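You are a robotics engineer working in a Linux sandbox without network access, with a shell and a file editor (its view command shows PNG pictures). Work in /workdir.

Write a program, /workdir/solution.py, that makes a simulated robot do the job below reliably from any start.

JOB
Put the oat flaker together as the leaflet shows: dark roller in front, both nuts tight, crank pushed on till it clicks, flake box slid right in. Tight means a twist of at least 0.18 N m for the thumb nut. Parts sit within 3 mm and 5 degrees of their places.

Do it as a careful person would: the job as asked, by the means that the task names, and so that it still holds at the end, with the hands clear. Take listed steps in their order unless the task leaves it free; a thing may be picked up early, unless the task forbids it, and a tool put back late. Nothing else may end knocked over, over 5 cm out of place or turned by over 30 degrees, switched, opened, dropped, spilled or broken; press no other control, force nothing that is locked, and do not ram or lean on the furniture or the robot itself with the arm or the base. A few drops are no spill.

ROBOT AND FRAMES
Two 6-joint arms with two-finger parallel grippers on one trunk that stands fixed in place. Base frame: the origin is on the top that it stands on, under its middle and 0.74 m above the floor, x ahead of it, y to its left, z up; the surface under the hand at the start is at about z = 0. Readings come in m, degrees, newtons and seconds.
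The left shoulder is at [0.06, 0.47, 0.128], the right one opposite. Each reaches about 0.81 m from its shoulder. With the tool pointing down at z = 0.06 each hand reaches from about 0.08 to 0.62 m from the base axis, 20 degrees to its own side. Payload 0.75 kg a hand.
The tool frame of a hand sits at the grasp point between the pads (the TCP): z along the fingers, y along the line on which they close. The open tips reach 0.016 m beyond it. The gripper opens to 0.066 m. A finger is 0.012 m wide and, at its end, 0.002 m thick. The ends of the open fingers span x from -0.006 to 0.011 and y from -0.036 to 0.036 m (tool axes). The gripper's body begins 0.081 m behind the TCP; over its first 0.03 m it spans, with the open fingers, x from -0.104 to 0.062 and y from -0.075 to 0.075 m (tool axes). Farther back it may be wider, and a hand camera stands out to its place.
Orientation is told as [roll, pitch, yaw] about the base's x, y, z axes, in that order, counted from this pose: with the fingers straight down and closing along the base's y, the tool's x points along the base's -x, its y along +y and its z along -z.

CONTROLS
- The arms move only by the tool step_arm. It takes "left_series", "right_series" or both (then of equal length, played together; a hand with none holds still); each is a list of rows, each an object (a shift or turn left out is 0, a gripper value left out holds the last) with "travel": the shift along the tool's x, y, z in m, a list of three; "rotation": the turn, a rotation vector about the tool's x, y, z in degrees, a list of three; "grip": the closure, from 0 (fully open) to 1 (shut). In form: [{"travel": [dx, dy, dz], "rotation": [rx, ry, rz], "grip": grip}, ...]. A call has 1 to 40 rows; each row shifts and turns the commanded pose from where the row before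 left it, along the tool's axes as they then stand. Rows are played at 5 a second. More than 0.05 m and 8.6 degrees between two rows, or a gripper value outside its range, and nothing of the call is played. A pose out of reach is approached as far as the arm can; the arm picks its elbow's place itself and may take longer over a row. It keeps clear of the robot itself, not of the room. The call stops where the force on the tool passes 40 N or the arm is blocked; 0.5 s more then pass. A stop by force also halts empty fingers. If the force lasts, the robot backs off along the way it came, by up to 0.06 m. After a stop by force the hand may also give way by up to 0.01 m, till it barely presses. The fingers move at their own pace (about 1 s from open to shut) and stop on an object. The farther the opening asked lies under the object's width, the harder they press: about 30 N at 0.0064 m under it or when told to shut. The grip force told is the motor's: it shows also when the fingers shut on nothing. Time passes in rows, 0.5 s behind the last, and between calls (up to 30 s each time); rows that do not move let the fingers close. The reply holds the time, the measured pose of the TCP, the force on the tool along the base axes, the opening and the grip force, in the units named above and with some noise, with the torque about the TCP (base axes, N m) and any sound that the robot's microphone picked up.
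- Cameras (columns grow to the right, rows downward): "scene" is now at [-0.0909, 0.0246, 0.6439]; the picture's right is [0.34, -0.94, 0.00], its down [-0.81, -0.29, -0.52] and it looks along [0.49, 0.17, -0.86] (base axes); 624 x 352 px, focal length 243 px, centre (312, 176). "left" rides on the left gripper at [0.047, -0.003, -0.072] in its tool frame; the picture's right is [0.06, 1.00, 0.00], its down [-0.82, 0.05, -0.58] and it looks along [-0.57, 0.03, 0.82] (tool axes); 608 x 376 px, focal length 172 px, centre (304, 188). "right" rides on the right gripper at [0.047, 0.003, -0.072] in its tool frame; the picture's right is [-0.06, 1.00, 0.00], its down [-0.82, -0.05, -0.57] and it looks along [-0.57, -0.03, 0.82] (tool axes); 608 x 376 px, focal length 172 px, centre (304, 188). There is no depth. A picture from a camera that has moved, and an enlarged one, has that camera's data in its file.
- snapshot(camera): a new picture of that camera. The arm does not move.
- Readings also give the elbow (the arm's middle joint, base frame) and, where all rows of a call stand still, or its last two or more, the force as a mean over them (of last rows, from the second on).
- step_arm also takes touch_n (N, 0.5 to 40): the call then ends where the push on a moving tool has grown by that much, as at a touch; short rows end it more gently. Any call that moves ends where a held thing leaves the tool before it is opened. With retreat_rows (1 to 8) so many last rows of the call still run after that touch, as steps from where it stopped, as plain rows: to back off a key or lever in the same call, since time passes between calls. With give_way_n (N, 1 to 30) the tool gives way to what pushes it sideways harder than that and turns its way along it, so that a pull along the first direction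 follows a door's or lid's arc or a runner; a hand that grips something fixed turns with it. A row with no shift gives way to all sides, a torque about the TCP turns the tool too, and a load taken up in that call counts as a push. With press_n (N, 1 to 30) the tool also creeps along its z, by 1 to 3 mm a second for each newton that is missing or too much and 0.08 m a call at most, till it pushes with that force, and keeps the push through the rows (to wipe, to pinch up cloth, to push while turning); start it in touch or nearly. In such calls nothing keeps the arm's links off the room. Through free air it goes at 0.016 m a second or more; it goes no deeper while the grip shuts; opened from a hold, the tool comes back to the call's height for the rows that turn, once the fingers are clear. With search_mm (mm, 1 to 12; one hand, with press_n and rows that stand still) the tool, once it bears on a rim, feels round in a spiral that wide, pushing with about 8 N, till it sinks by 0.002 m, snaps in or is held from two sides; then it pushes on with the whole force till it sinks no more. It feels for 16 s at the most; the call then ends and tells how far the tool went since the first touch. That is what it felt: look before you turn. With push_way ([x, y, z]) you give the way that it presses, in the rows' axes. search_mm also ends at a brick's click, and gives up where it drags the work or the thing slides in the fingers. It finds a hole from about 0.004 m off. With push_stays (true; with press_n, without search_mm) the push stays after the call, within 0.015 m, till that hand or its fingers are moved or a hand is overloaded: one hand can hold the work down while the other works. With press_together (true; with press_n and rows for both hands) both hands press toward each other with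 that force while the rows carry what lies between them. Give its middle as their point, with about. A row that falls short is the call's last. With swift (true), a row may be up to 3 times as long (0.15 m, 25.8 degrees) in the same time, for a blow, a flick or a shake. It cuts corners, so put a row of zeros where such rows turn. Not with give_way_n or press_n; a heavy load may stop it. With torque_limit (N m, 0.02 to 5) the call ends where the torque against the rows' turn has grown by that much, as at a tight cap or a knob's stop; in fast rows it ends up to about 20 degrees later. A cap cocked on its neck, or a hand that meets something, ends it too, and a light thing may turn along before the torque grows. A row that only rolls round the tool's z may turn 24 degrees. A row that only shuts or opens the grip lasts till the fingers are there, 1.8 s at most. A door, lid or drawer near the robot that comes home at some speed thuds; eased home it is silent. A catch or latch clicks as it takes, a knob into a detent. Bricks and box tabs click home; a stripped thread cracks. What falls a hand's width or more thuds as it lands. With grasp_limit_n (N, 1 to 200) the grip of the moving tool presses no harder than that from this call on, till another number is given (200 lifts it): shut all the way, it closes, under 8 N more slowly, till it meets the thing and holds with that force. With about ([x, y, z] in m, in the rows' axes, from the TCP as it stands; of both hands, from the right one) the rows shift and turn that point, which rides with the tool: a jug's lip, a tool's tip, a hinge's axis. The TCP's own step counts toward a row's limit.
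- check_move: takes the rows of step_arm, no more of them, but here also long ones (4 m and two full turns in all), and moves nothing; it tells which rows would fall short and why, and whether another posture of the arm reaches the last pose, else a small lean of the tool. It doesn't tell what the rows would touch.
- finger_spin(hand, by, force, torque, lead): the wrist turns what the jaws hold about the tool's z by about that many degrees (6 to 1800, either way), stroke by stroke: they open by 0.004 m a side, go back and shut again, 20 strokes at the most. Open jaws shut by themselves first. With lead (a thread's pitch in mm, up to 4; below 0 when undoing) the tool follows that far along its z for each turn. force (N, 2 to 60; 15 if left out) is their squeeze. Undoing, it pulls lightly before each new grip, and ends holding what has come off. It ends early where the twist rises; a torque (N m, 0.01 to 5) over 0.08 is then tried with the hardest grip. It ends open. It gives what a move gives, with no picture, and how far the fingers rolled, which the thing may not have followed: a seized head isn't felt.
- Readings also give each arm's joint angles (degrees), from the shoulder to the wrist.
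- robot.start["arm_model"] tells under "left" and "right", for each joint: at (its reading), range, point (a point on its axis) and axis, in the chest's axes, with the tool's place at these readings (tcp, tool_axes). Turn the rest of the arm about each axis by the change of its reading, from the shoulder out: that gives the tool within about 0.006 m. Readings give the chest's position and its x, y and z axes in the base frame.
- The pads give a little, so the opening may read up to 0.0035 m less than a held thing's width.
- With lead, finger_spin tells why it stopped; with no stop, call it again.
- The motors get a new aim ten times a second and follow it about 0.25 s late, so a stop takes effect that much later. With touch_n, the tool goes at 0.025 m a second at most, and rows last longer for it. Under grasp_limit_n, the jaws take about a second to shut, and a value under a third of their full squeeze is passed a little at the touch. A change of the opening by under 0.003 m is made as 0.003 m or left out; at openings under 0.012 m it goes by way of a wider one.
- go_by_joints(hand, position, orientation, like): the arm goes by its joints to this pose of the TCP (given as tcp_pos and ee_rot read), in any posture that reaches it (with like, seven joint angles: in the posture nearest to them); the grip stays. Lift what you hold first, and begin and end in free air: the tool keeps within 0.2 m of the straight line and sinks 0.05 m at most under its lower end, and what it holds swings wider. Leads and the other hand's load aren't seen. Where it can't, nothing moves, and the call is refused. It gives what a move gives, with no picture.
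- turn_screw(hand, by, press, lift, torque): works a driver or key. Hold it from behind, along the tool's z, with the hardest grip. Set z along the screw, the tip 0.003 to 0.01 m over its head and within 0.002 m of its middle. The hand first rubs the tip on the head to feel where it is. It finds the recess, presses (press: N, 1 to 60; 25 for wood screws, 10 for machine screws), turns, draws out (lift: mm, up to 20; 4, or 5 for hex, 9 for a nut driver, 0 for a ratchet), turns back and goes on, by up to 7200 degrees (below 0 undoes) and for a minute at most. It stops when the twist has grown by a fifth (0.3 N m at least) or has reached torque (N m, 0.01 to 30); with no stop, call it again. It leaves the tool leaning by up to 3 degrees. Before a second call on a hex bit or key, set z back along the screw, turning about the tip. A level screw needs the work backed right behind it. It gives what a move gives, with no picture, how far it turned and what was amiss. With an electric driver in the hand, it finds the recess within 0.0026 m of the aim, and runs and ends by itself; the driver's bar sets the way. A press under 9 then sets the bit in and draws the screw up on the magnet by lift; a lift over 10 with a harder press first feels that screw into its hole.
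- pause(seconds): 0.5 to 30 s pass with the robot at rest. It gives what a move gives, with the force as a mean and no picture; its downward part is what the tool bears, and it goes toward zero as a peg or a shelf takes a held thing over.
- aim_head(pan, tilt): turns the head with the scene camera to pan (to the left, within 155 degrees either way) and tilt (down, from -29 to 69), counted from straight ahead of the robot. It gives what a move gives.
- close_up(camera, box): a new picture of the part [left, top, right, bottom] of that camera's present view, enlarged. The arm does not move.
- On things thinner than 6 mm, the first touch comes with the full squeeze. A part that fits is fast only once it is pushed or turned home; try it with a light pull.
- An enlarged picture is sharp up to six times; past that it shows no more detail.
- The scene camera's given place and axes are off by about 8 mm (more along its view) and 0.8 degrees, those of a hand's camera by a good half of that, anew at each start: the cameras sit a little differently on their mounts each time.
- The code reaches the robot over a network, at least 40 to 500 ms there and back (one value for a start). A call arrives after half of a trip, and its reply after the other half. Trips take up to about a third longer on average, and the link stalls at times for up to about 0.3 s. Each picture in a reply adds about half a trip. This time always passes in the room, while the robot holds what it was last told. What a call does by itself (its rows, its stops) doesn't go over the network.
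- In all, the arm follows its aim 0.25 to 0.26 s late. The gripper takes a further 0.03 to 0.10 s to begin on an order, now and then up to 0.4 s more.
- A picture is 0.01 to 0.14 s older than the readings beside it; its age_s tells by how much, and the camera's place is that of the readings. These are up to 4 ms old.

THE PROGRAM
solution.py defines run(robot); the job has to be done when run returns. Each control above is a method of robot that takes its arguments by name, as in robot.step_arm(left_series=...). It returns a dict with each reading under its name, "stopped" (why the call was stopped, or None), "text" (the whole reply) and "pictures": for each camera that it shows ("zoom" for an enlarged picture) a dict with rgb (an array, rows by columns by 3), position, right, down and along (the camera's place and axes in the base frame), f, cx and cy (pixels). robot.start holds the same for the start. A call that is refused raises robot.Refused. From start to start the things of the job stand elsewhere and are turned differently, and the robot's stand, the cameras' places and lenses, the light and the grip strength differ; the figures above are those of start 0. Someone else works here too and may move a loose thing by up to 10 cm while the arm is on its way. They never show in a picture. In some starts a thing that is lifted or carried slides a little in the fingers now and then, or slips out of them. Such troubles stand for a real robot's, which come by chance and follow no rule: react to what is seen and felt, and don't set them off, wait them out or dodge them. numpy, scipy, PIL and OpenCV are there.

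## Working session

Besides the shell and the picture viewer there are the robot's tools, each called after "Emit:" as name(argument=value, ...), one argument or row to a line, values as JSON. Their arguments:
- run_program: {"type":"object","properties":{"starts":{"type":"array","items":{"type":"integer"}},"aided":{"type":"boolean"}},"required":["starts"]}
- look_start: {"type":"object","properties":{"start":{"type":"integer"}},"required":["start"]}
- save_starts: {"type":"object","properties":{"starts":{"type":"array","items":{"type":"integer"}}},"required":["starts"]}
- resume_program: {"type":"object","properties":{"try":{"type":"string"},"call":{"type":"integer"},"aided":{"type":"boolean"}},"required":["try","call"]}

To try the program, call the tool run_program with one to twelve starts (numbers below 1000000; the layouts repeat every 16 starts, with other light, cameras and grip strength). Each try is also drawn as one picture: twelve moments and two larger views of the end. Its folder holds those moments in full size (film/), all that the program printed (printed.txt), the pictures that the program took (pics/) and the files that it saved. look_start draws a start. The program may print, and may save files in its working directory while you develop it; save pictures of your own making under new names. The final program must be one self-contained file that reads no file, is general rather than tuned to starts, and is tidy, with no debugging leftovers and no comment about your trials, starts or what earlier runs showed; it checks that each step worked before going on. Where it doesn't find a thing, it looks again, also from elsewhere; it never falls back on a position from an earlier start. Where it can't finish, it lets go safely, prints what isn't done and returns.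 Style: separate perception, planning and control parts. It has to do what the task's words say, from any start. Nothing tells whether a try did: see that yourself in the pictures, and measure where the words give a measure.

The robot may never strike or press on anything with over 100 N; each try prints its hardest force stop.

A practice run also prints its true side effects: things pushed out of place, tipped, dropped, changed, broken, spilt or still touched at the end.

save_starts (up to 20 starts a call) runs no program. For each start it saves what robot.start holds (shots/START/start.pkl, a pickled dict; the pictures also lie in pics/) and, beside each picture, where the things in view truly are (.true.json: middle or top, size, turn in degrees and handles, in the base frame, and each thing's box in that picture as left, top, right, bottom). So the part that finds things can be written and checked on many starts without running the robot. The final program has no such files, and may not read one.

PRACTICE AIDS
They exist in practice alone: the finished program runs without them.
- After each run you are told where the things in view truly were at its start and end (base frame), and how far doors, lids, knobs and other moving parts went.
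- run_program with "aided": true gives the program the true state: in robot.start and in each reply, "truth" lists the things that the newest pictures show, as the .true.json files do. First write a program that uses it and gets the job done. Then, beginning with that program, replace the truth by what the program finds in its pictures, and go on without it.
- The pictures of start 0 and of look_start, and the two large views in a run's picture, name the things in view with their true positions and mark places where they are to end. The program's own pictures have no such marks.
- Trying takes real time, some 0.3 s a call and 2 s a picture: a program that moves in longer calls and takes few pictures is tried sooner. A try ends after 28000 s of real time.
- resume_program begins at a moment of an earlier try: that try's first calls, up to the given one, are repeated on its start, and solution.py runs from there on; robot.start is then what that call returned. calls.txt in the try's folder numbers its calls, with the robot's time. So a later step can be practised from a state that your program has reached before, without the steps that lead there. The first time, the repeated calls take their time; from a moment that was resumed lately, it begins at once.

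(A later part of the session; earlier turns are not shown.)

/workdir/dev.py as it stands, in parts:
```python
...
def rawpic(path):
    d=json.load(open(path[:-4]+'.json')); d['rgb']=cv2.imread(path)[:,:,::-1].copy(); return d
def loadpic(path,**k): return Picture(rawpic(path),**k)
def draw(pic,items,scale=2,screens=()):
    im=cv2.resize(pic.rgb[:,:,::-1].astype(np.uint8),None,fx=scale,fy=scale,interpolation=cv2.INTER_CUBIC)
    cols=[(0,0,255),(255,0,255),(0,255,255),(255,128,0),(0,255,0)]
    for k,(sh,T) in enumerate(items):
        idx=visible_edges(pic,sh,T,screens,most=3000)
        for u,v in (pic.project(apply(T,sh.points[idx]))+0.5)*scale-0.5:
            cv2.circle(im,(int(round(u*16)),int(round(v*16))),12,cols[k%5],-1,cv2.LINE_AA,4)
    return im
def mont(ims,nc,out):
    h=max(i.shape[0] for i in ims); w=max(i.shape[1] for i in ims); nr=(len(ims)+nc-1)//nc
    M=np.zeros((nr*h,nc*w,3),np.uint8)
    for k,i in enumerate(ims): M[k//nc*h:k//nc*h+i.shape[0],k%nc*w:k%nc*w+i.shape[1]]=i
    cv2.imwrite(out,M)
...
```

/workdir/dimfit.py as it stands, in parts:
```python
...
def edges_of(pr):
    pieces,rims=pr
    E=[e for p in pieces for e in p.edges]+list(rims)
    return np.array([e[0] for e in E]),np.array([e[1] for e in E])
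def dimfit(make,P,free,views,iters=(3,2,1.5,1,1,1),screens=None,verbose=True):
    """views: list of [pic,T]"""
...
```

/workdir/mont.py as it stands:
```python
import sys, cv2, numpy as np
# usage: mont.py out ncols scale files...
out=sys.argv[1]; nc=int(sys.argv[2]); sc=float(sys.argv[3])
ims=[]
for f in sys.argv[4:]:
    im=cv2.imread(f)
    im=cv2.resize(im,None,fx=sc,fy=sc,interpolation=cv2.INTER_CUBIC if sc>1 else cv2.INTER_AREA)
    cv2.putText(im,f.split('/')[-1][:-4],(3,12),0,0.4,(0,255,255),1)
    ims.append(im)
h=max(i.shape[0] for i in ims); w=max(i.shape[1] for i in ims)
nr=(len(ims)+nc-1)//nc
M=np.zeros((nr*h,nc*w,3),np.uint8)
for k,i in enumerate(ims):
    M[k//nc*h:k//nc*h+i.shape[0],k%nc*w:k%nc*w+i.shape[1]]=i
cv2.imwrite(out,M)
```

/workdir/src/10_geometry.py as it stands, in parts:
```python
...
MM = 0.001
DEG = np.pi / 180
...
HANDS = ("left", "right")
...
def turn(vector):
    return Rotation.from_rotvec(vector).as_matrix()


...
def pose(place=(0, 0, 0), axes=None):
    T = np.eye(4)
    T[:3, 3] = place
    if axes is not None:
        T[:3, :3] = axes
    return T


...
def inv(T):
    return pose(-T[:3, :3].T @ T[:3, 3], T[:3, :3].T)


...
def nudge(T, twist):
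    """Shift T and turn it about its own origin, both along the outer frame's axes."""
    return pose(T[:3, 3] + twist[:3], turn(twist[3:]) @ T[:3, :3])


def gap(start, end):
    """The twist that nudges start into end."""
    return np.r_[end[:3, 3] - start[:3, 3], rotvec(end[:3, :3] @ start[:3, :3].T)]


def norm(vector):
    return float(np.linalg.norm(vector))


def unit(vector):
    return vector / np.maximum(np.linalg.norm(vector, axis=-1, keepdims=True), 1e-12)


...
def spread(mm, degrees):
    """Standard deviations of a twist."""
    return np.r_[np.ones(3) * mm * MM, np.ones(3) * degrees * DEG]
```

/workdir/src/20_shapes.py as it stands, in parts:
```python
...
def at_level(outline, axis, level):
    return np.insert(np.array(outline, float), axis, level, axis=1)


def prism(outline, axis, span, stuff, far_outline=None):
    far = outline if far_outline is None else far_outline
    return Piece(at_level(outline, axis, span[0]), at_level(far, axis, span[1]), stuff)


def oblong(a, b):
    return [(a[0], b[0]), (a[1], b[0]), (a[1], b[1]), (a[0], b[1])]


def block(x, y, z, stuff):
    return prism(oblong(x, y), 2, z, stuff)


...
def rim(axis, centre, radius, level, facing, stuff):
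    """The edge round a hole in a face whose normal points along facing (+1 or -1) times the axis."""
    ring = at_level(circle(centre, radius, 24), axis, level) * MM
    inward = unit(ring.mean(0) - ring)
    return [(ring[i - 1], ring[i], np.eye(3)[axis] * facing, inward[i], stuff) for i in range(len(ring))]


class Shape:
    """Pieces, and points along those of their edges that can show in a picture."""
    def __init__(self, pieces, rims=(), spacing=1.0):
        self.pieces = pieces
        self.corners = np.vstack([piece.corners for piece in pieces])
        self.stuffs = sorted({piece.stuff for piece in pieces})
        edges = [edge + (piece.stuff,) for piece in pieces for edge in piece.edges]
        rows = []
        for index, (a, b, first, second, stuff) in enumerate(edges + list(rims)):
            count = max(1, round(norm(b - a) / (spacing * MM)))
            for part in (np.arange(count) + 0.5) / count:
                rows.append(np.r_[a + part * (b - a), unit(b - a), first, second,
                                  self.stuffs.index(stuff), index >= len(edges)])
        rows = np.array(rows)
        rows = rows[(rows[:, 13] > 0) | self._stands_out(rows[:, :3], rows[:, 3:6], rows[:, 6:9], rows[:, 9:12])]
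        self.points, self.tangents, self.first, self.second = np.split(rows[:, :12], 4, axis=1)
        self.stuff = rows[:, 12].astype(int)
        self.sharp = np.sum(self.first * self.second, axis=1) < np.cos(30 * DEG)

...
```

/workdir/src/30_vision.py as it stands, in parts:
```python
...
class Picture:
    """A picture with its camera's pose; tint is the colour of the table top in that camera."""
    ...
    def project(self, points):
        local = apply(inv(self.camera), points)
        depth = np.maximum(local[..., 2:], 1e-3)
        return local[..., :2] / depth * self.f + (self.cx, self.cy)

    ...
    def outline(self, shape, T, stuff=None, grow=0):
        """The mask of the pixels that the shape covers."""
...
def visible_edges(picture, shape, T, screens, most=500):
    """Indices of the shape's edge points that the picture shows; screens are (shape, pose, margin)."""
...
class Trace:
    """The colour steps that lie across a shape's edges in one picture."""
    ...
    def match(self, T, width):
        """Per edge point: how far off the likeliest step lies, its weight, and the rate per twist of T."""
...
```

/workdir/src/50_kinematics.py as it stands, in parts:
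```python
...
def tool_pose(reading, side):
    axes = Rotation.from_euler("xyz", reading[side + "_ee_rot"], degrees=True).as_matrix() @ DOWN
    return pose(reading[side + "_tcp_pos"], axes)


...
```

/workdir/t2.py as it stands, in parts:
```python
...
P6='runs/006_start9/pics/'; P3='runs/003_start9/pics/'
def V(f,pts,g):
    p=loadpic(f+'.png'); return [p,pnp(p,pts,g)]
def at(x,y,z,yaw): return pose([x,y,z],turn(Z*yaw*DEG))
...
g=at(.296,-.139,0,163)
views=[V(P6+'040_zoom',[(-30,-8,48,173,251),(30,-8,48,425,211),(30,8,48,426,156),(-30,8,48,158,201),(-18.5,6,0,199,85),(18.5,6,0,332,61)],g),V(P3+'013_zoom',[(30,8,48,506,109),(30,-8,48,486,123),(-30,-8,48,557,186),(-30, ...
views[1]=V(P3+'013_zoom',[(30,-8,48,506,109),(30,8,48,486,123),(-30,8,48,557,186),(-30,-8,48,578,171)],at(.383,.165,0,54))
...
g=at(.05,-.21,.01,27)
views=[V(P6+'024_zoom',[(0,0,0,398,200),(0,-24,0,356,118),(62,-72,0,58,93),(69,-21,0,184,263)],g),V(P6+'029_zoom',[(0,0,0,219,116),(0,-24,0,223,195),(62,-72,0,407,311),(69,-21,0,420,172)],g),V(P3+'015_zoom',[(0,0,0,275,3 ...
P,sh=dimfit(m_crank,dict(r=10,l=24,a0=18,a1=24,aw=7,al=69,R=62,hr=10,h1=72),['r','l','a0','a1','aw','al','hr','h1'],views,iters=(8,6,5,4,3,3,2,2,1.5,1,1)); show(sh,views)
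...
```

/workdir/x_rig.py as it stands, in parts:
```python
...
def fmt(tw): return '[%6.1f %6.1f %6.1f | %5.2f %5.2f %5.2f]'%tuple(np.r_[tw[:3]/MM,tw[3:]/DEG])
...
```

View /workdir/tmp/c.png

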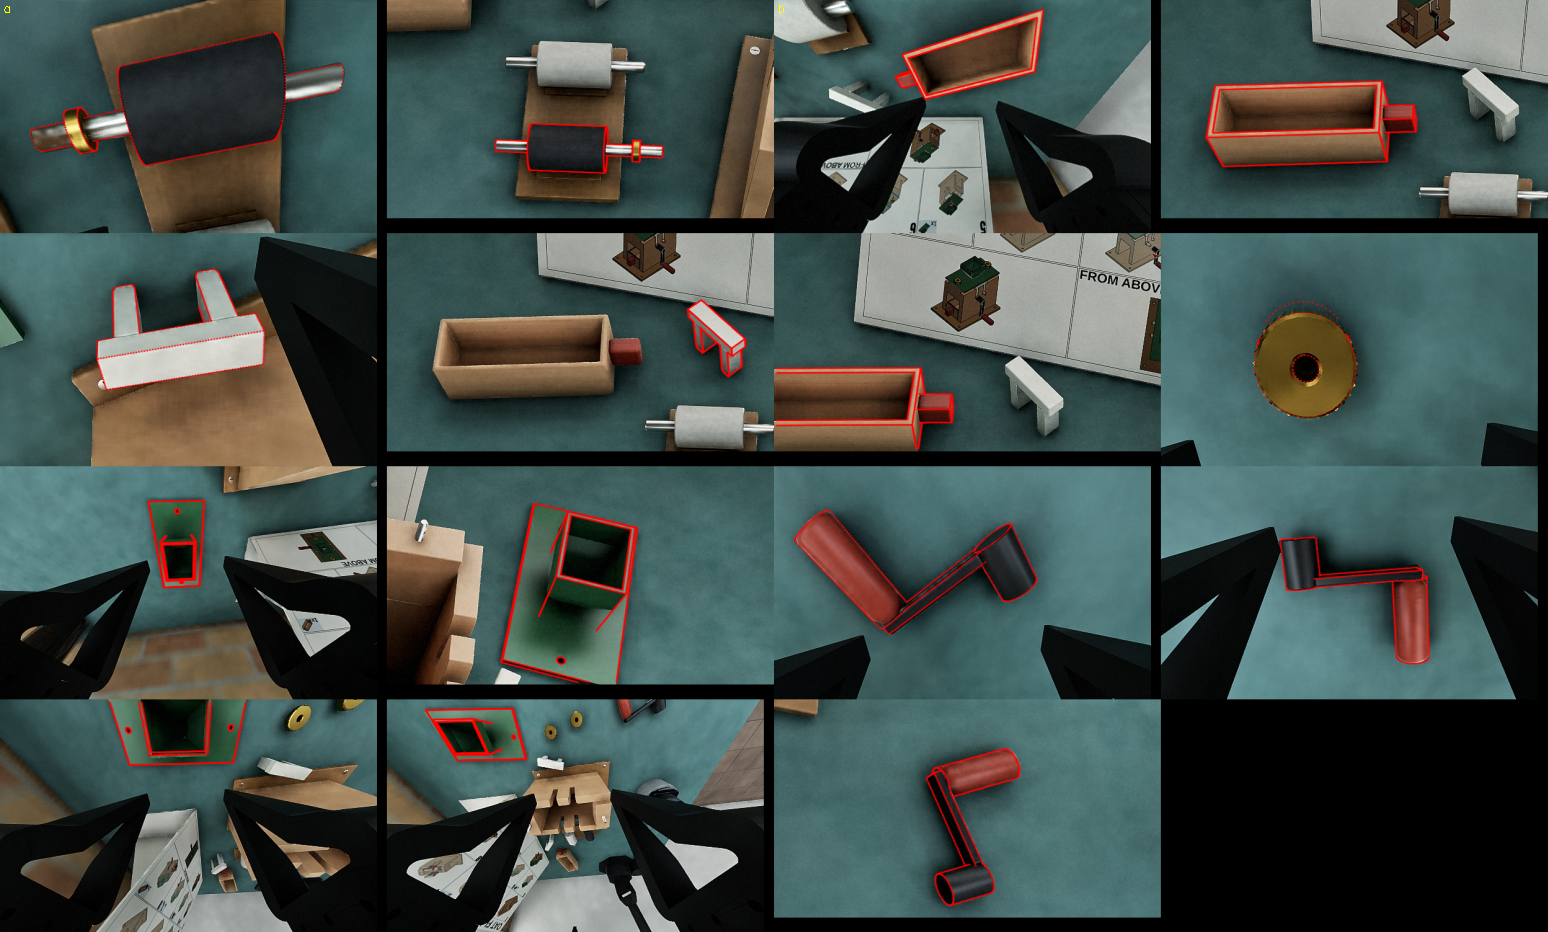

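```bash
cd /workdir; cat >> dimfit.py <<'EOF'
def m_hopper(L=90,W=47,t=4,H=56,a=36,b=28,a0=14,b0=14,w=3,hx=76,hr=3.5,k=30):
    ps=[block((-L,L),(-W,W),(0,t),'green'),prism(oblong((-a0,a0),(-b0,b0)),2,(t,k),'green',oblong((-a,a),(-b,b))),block((-a,a),(-b,b),(k,H),'green')]
    ring=at_level(oblong((w-a,a-w),(w-b,b-w)),2,H)*MM
    inner=[(ring[i-1],ring[i],Z,unit(ring.mean(0)-(ring[i]+ring[i-1])/2),'green') for i in range(4)]
    return ps,rim(2,(hx,0),hr,t,1,'green')+rim(2,(-hx,0),hr,t,1,'green')+inner
EOF
cat > t3.py <<'EOF'
from dimfit import *
exec(open('t2.py').read().split('g=at(.215')[0])
g=at(.451,-.207,0,-6)
views=[V(P6+'042_right',[(-90,47,4,328,57),(-90,-47,4,240,57),(90,47,4,322,193),(90,-47,4,264,195),(-76.5,0,4,285,72)],g),V(P3+'014_zoom',[(-90,47,4,184,310),(90,47,4,236,58),(-76.5,0,4,280,312)],g),V(P6+'045_right',[(-90,47,4,379,101),(90,47,4,210,105),(-76.5,0,4,373,46),(76.5,0,4,207,50)],g),V('runs/004_start9/pics/051_right',[(-90,47,4,223,97),(-90,-47,4,207,17),(90,-47,4,59,16),(90,47,4,114,99),(-76.5,0,4,204,61)],g)]
P,sh=dimfit(m_hopper,dict(L=90,W=47,t=4,H=56,a=36,b=28,a0=14,b0=14,w=3,hx=76,hr=3.5,k=30),['k','hx','hr'],views,iters=(4,3,3,2,2,1.5,1,1))
for i in range(16):
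    s=pickle.load(open(f'shots/{i}/start.pkl','rb')); o=''
    for c in ('scene','left','right'):
        im=cv2.GaussianBlur(s['pictures'][c]['rgb'].astype(np.float32),(0,0),1); L=np.log(im+8); a=L[...,0]-L[...,1]; b=L[...,2]-L[...,1]
        m=(a<-0.2)&(b>-0.2)&(im[...,1]>50)
        w=(a>0.1)&(b<-0.1)&(im[...,0]>170)
        wh=(abs(a)<.15)&(abs(b)<.2)&(im[...,1]>140)
        o+=' %s tab %.2f %.2f G%3d wood %.2f %.2f wh %.2f %.2f|'%(c[0],np.median(a[m]),np.median(b[m]),np.median(im[...,1][m]),np.median(a[w]),np.median(b[w]),np.median(a[wh]),np.median(b[wh]))
    print(i,o)
def col(f,*pts):
    im=cv2.GaussianBlur(rawpic(f+'.png')['rgb'].astype(np.float32),(0,0),1); L=np.log(im+8)
    print(' '.join('%s(%.2f %.2f G%d)'%(n,L[v,u,0]-L[v,u,1],L[v,u,2]-L[v,u,1],im[v,u,1]) for n,u,v in pts))
col(P3+'011_zoom',('table',150,300),('plate',300,300),('woodtop',340,190),('woodin',385,110),('wooddark',330,120),('hop',470,125),('hopside',500,80),('nut',470,202),('keeper',430,160),('keeperside',137,70),('pale',115,125),('dark',110,200),('red',40,62),('rest',115,170),('leaflet',280,20))
col(P6+'024_zoom',('table',300,60),('shadow',350,95),('red',110,150),('hub',375,150),('hub2',390,150),('arm',260,205),('finger',80,330),('finger2',520,290))
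col(P6+'034_zoom',('nut',234,170),('table',400,100));col(P6+'036_zoom',('nut',45,130),('hop',100,340),('keeper',225,200),('fing',500,80))
EOF
python3 t3.py 2>&1 | sed 's/np.float64//g'
```

```text
numpy/_core/fromnumeric.py:3860: RuntimeWarning: Mean of empty slice.
  return _methods._mean(a, axis=axis, dtype=dtype,
numpy/_core/_methods.py:144: RuntimeWarning: invalid value encountered in divide
  ret = ret.dtype.type(ret / rcount)
k=30.00(1.00) hx=76.05(0.14) hr=3.43(0.09) [(0.95), (0.99), (0.98), (0.98)]
0  s tab -0.33 -0.04 G130 wood 0.22 -0.28 wh 0.01 -0.05| l tab -0.35 -0.05 G 96 wood 0.18 -0.25 wh 0.01 -0.05| r tab -0.39 0.01 G104 wood 0.13 -0.23 wh -0.05 0.00|
1  s tab -0.46 0.05 G114 wood 0.10 -0.21 wh -0.11 0.02| l tab -0.44 0.04 G 81 wood nan nan wh -0.07 0.01| r tab -0.40 0.03 G110 wood 0.14 -0.21 wh -0.05 0.00|
2  s tab -0.38 0.04 G109 wood 0.15 -0.15 wh -0.03 0.02| l tab -0.39 -0.01 G114 wood 0.14 -0.22 wh -0.04 -0.03| r tab -0.39 0.01 G105 wood 0.14 -0.24 wh -0.05 -0.01|
3  s tab -0.41 0.00 G 96 wood 0.13 -0.20 wh -0.06 -0.02| l tab -0.44 0.02 G 87 wood 0.12 -0.20 wh -0.07 -0.00| r tab -0.45 0.03 G116 wood 0.12 -0.23 wh -0.10 0.00|
4  s tab -0.34 -0.05 G 87 wood 0.17 -0.24 wh 0.01 -0.06| l tab -0.37 -0.03 G 83 wood 0.16 -0.24 wh -0.02 -0.04| r tab -0.34 -0.04 G106 wood 0.21 -0.31 wh -0.01 -0.05|
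5  s tab -0.40 0.01 G124 wood 0.14 -0.21 wh -0.04 -0.01| l tab -0.46 0.09 G108 wood 0.11 -0.16 wh -0.11 0.07| r tab -0.41 0.02 G119 wood 0.15 -0.26 wh -0.06 0.00|
6  s tab -0.43 0.02 G101 wood 0.11 -0.18 wh -0.08 0.01| l tab -0.41 0.01 G102 wood 0.14 -0.23 wh -0.06 -0.01| r tab -0.37 -0.01 G113 wood 0.19 -0.28 wh -0.03 -0.02|
7  s tab -0.39 0.02 G113 wood 0.13 -0.18 wh -0.05 -0.00| l tab -0.40 0.04 G111 wood 0.15 -0.21 wh -0.05 0.01| r tab -0.30 -0.02 G122 wood 0.26 -0.32 wh 0.04 -0.04|
8  s tab -0.36 -0.01 G131 wood 0.15 -0.20 wh -0.01 -0.03| l tab -0.40 0.01 G110 wood 0.14 -0.23 wh -0.06 -0.00| r tab -0.37 0.01 G126 wood 0.15 -0.25 wh -0.03 -0.01|
9  s tab -0.37 -0.00 G113 wood 0.13 -0.18 wh -0.02 -0.03| l tab -0.40 -0.01 G 91 wood 0.16 -0.23 wh -0.05 -0.02| r tab -0.38 0.00 G127 wood 0.17 -0.27 wh -0.03 -0.02|
10  s tab -0.44 0.03 G127 wood 0.12 -0.23 wh -0.09 0.01| l tab -0.37 0.01 G102 wood 0.15 -0.19 wh -0.03 -0.01| r tab -0.38 0.01 G122 wood 0.17 -0.27 wh -0.03 -0.01|
11  s tab -0.38 0.02 G113 wood 0.15 -0.18 wh -0.02 -0.01| l tab -0.38 -0.00 G102 wood 0.15 -0.22 wh -0.03 -0.02| r tab -0.32 -0.03 G125 wood 0.24 -0.32 wh 0.02 -0.05|
12  s tab -0.40 0.01 G105 wood 0.12 -0.17 wh -0.05 -0.01| l tab -0.30 -0.07 G 85 wood 0.23 -0.27 wh 0.06 -0.10| r tab -0.37 -0.02 G119 wood 0.18 -0.28 wh -0.03 -0.04|
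13  s tab -0.31 -0.01 G122 wood 0.20 -0.20 wh 0.04 -0.04| l tab -0.40 0.02 G120 wood 0.13 -0.21 wh -0.06 -0.01| r tab -0.35 0.02 G132 wood 0.18 -0.25 wh -0.01 -0.02|
14  s tab -0.41 0.03 G 99 wood 0.12 -0.16 wh -0.05 0.00| l tab -0.40 0.02 G 95 wood 0.16 -0.22 wh -0.05 -0.01| r tab -0.38 0.03 G113 wood 0.18 -0.25 wh -0.04 -0.01|
15  s tab -0.36 -0.00 G124 wood 0.18 -0.28 wh -0.01 -0.02| l tab -0.43 0.04 G103 wood 0.12 -0.19 wh -0.08 0.02| r tab -0.42 0.03 G130 wood 0.13 -0.23 wh -0.07 0.00|
table(-0.39 -0.01 G92) plate(0.28 -0.39 G84) woodtop(-0.01 -0.02 G191) woodin(0.41 -0.46 G42) wooddark(0.51 -0.52 G12) hop(-0.41 -0.25 G96) hopside(-0.75 -0.46 G56) nut(0.07 -0.44 G227) keeper(0.01 -0.03 G220) keeperside(-0.08 -0.03 G127) pale(-0.01 -0.03 G189) dark(-0.10 0.04 G41) red(0.82 -0.18 G40) rest(0.26 -0.37 G55) leaflet(-0.00 -0.05 G148)
table(-0.38 0.01 G117) shadow(-0.39 0.03 G95) red(0.65 -0.09 G84) hub(-0.10 0.05 G50) hub2(-0.11 0.06 G67) arm(-0.10 0.05 G32) finger(-0.17 0.00 G7) finger2(-0.29 0.02 G22)
nut(0.23 -0.94 G74) table(-0.42 0.01 G98)
nut(0.04 -0.47 G245) hop(-0.63 -0.38 G69) keeper(-0.07 -0.05 G159) fing(0.09 -0.16 G21)
```

```bash
cd /workdir; cat > t4.py <<'EOF'
from dev import *
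P6='runs/006_start9/pics/'
def br(f,box,s):
    im=cv2.imread(P6+f+'.png')[box[1]:box[3],box[0]:box[2]]
    im=(255*(im/255.)**0.45).astype(np.uint8)
    return cv2.resize(im,None,fx=s,fy=s,interpolation=cv2.INTER_CUBIC)
mont([br('002_right',(0,130,608,376),2),np.hstack([br('004_zoom',(170,110,440,280),2.3)[:390],br('020_zoom',(160,120,420,290),2.3)[:390]]),br('006_right',(0,130,608,376),2)],1,'tmp/a.png')
EOF
python3 t4.py
```

```text
(no output)
```

View /workdir/tmp/a.png

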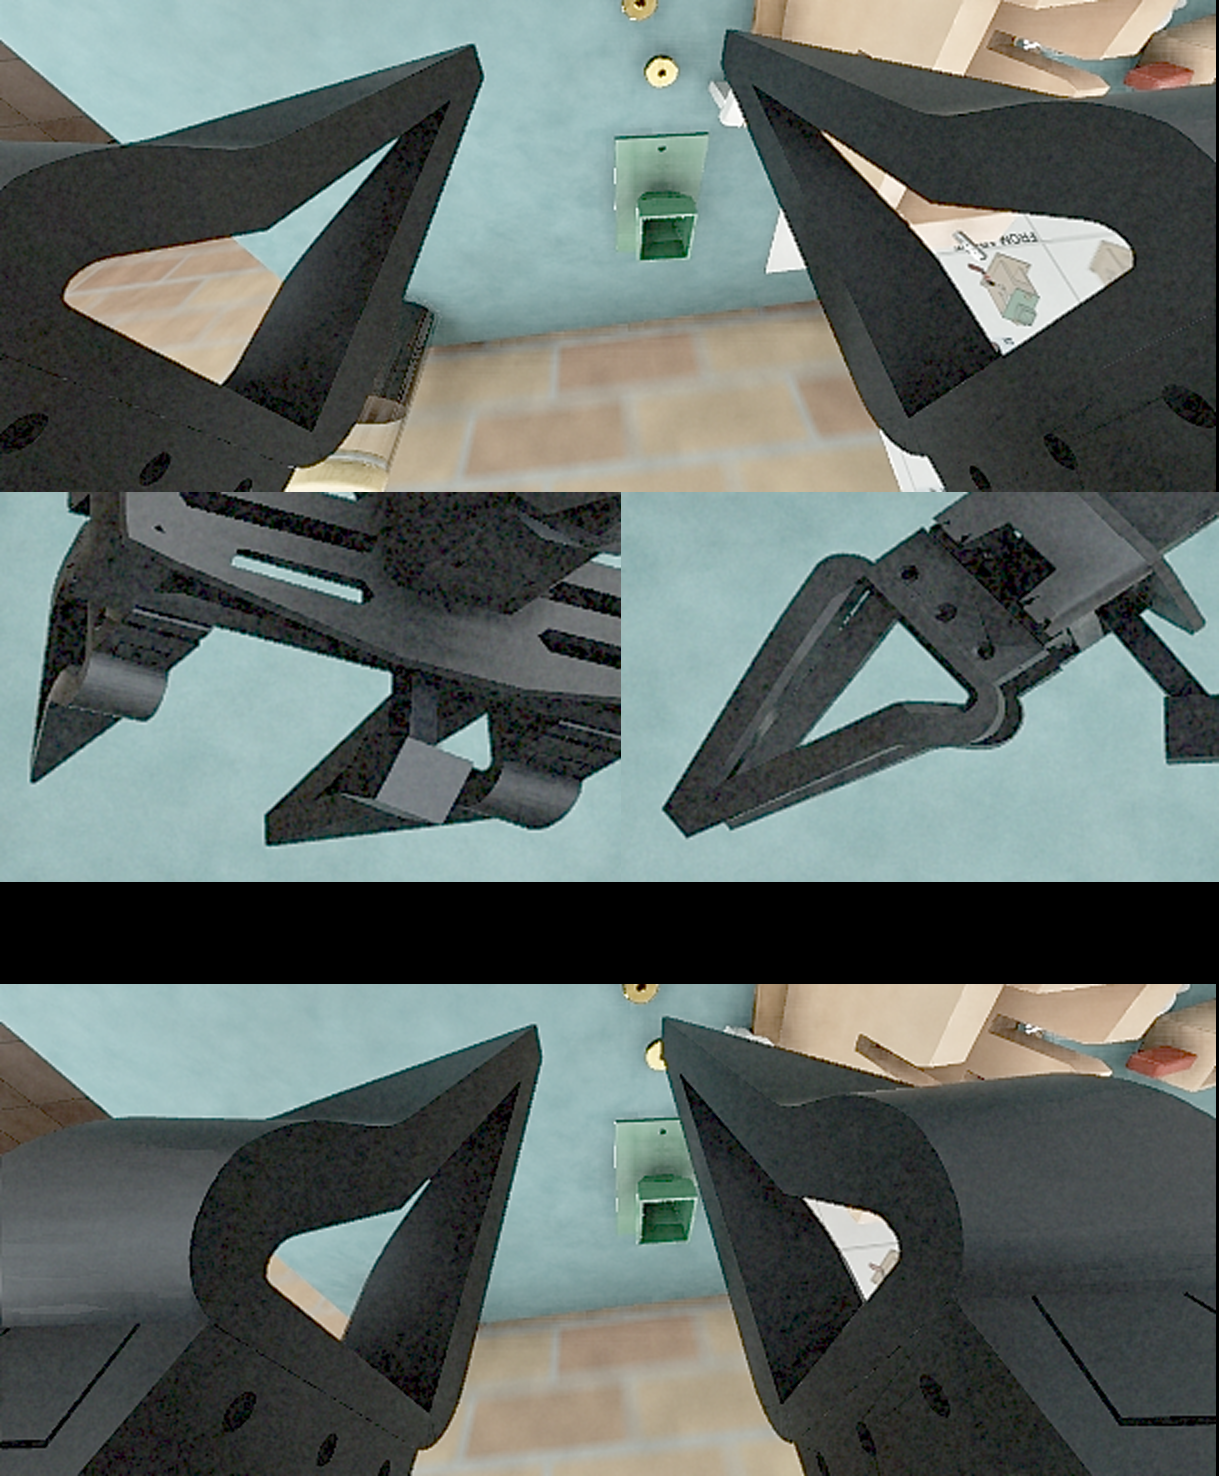

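```bash
cd /workdir; cat > t5.py <<'EOF'
from dev import *
log=pickle.load(open('runs/006_start9/log.pkl','rb'))
# nominal mounts
for h in HANDS:
    M=[]
    for i in range(16):
        s=pickle.load(open(f'shots/{i}/start.pkl','rb')); M.append(inv(tool_pose(s,h))@Picture(s['pictures'][h]).camera)
    R=Rotation.from_matrix([m[:3,:3] for m in M]).mean(); t=np.mean([m[:3,3] for m in M],0); print(h,t*1000,R.as_rotvec(degrees=True),R.as_matrix().T)
    if h=='right': M0=pose(t,R.as_matrix())
p=loadpic('runs/006_start9/pics/002_right.png'); p.camera=M0
A=np.array([[(473,44),(484,75),(449,100),(313,431),(268,229),(250,149)],[(727,31),(722,63),(752,84),(909,417),(930,203),(922,114)]])/2+(0,130)-0.5
B=(np.array([[(537,1025),(542,1056),(523,1082),(431,1411),(402,1207),(392,1127)],[(665,1017),(663,1049),(680,1073),(780,1405),(788,1194),(783,1106)]])-(0,984))/2+(0,130)-0.5
def res(x):
    P=x[:18].reshape(6,3); p.camera=nudge(M0,np.r_[0,x[18]*MM,0,x[19:22]*DEG]); o=[]
    for w,D in ((66,A),(32.9,B)):
        for k,s in enumerate((-1,1)):
            Q=P.copy(); Q[:,1]=s*(w/2+Q[:,1]); o.append((p.project(Q*MM)-D[k]).ravel())
    return np.r_[np.concatenate(o),x[19:22]/0.5]
r=least_squares(res,np.zeros(22)); print(r.x[:18].reshape(6,3),r.x[18:],np.abs(r.fun).max())
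# tip corners in all starts
for h in HANDS:
    o=[]
    for i in range(16):
        s=pickle.load(open(f'shots/{i}/start.pkl','rb')); im=s['pictures'][h]['rgb']
        o.append(cv2.resize((255*(im[125:205,204:404,::-1]/255)**.6).astype(np.uint8),None,fx=1.5,fy=1.5))
    mont(o,4,f'tmp/{h}.png')
EOF
python3 t5.py; python3 mont.py tmp/a.png 1 1 tmp/left.png tmp/right.png
```

```text
left [ 47.381   -2.8738 -71.6805] [-28.0727 -26.4601  83.6044] [[ 0.0601  0.9982  0.0003]
 [-0.8166  0.0494 -0.5751]
 [-0.574   0.0343  0.8181]]
right [ 47.4644   2.8589 -71.566 ] [-26.8485 -28.5351  90.1887] [[-0.0595  0.9982  0.0004]
 [-0.8168 -0.0485 -0.5749]
 [-0.5738 -0.0346  0.8182]]
[[ 12.2139   0.7816  15.3705]
 [  2.2559   0.9857  16.5225]
 [  6.7891   1.6717  -4.1644]
 [-12.7441   7.0414 -57.6061]
 [ 13.7642   7.1007 -44.5133]
 [ 23.3515   6.0392 -40.1752]] [ 1.2349 -0.2993  0.     -0.1214] 4.039107703573791
```

View /workdir/tmp/a.png

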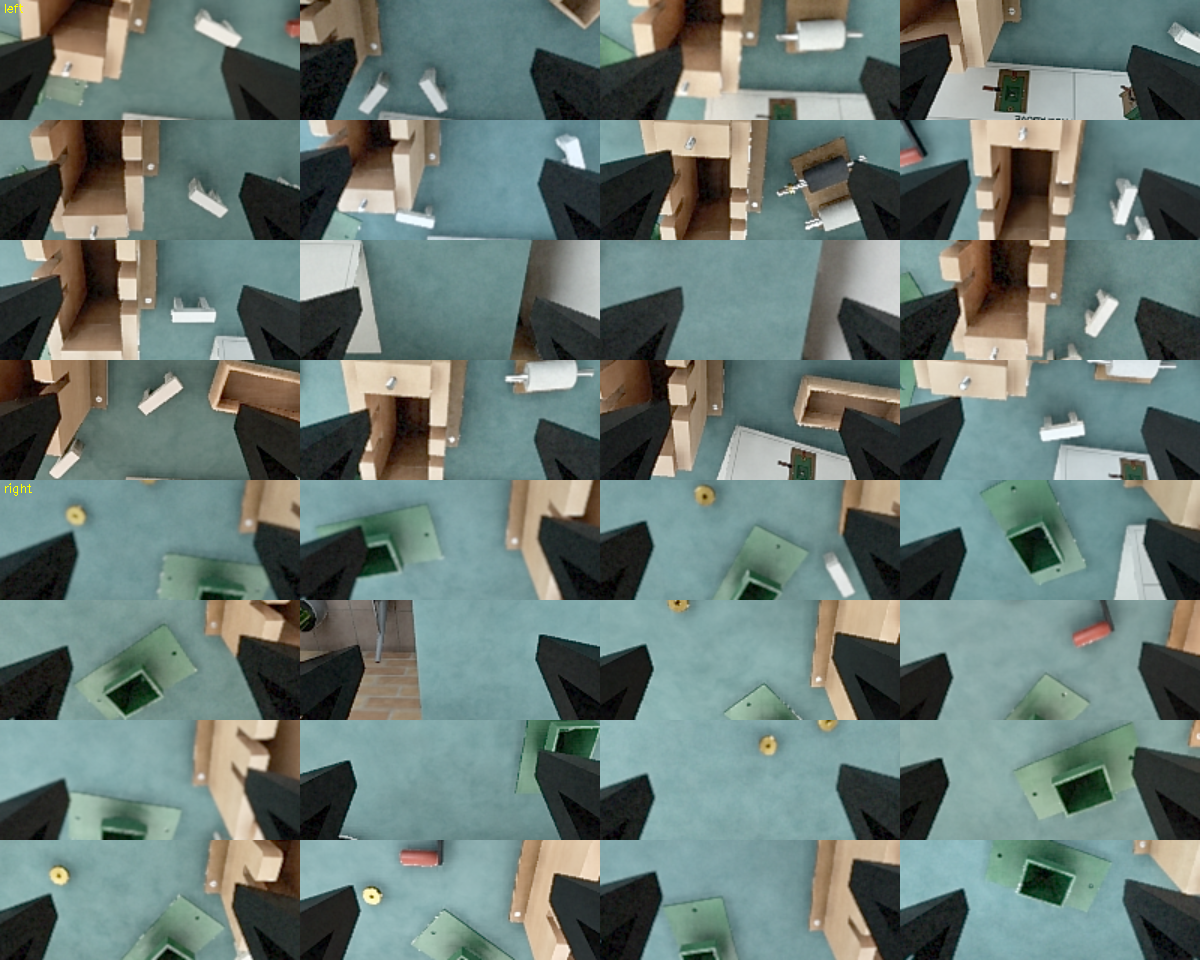

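```bash
cd /workdir; cat > t6.py <<'EOF'
from dimfit import *
MOUNT={'left':pose(np.array([47.4,-2.9,-71.6])*MM,turn(np.array([-28.07,-26.46,83.60])*DEG)),'right':pose(np.array([47.4,2.9,-71.6])*MM,turn(np.array([-26.85,-28.54,90.19])*DEG))}
def m_f(w=66,x0=1.5,x1=11.5,y0=.5,y1=2.5,X0=-10,X1=20,Y0=4.5,Y1=17):
    return [prism(oblong((X0,X1),(s*(w/2+Y0),s*(w/2+Y1))),2,(-25,16),'black',oblong((x0,x1),(s*(w/2+y0),s*(w/2+y1)))) for s in (1,-1)],[]
def strip(sh):
    k=sh.points[:,2]>-0.0245
    for a in ('points','tangents','first','second','stuff','sharp'): setattr(sh,a,getattr(sh,a)[k])
    return sh
def coarse(p,sh):
    dark=(p.rgb.max(2)<45).astype(np.float32)-0.5; best=None
    for dz in (-9,-6,-3,0,3,6,9):
        T=pose(p.camera[:3,2]*dz*MM); m=p.outline(sh,T).astype(np.float32); t=(cv2.dilate(m,np.ones((15,15)))*-1+2*m)[125:200,190:420]
        r=cv2.matchTemplate(dark[100:225,160:450],t,cv2.TM_CCORR); _,v,_,l=cv2.minMaxLoc(r); v/=abs(t).sum()
        if best is None or v>best[0]: best=(v,nudge(T,np.r_[p.camera[:3,:2]@(np.array(l)-(30,25))*0.095/p.f,0,0,0]))
    return best[1]
P=dict(x0=1.5,x1=11.5,y0=.5,y1=2.5,X0=-10,X1=20,Y0=4.5,Y1=17)
pics=[]
for i in range(16):
    s=pickle.load(open(f'shots/{i}/start.pkl','rb'))
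    for h in HANDS: pics.append((Picture(s['pictures'][h],MOUNT[h]),66,len(pics)))
for f,w in (('006_right',32.9),('008_right',13),('024_zoom',65.5),('029_zoom',65.5),('036_zoom',65.5),('040_zoom',65.5)): pics.append((loadpic('runs/006_start9/pics/'+f+'.png',camera=MOUNT['right']),w,19))
Ts=[coarse(p,strip(Shape(*m_f()))) for p,w,k in pics[:32]]
free=['x0','y0','y1','X0','X1','Y0','Y1']
for width in (4,3,2,1.5,1,1,1):
    n=len(free); H=np.zeros((n+6*32,)*2); g=np.zeros(len(H))
    for p,w,k in pics:
        pr=m_f(w,**P); sh=strip(Shape(*pr)); A,B=edges_of(pr); D=B-A
        idx=visible_edges(p,sh,Ts[k],[]); tr=Trace(p,sh,Ts[k],[],int(2.5*width+2)); miss,wt,rate=tr.match(Ts[k],width)
        t=np.clip(((sh.points[idx,None]-A)*D).sum(2)/(D*D).sum(1),0,1); d=np.linalg.norm(A+t[...,None]*D-sh.points[idx,None],axis=2); ei=d.argmin(1); fr=t[np.arange(len(ei)),ei]
        eye=p.camera[:3,3]; s_=eye-sh.points[idx]; wt=wt*((s_*sh.first[idx]).sum(1)*(s_*sh.second[idx]).sum(1)<0)
        J=np.zeros((len(idx),len(H))); J[:,n+6*k:n+6*k+6]=rate
        for j,name in enumerate(free):
            A2,B2=edges_of(m_f(w,**{**P,name:P[name]+.01})); J[:,j]=((A2[ei]+fr[:,None]*(B2-A2)[ei]-sh.points[idx])/.01*rate[:,:3]).sum(1)
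        H+=J.T@(J*wt[:,None]); g+=J.T@(wt*miss)
    pw=np.r_[np.ones(n)*.3,np.tile(1/spread(3,.3)**2,32)]; H+=np.diag(pw); g+=pw*np.r_[np.zeros(n),np.concatenate([gap(T,np.eye(4)) for T in Ts])]
    x=np.linalg.solve(H,g)
    for j,name in enumerate(free): P[name]+=x[j]
    Ts=[nudge(T,x[n+6*k:n+6*k+6]) for k,T in enumerate(Ts)]
print({k:round(float(v),2) for k,v in P.items()})
G=np.array([gap(np.eye(4),T) for T in Ts]); print(fmt(G.mean(0)),fmt(G.std(0)),fmt(abs(G).max(0)),fmt(G[19]))
def m_big(w): return Shape([q for s in (1,-1) for q in (prism(oblong((-18,25),(s*(w/2+6.5),s*(w/2+26))),2,(-48,16),'black',oblong((1.5,11.5),(s*(w/2+.5),s*(w/2+2.5)))),block((-22,30),(s*(w/2+6),s*(w/2+31)),(-81,-45),'black'))])
mont([draw(pics[k][0],[(strip(Shape(*m_f(pics[k][1],**P))),Ts[pics[k][2]]),(m_big(pics[k][1]),Ts[pics[k][2]])],1) for k in (4,32,33,35)],2,'tmp/a.png')
EOF
python3 t6.py
```

```text
{'x0': 1.73, 'x1': 11.5, 'y0': 0.15, 'y1': 1.74, 'X0': -12.52, 'X1': 20.16, 'Y0': 3.96, 'Y1': 18.65}
[  -2.1    0.3   -1.4 |  0.06 -0.00 -0.02] [   3.3    2.8    4.1 |  0.20  0.18  0.23] [   9.8    8.4    9.6 |  0.53  0.35  0.49] [   1.1   -1.7   -1.6 |  0.11  0.32  0.03]
```

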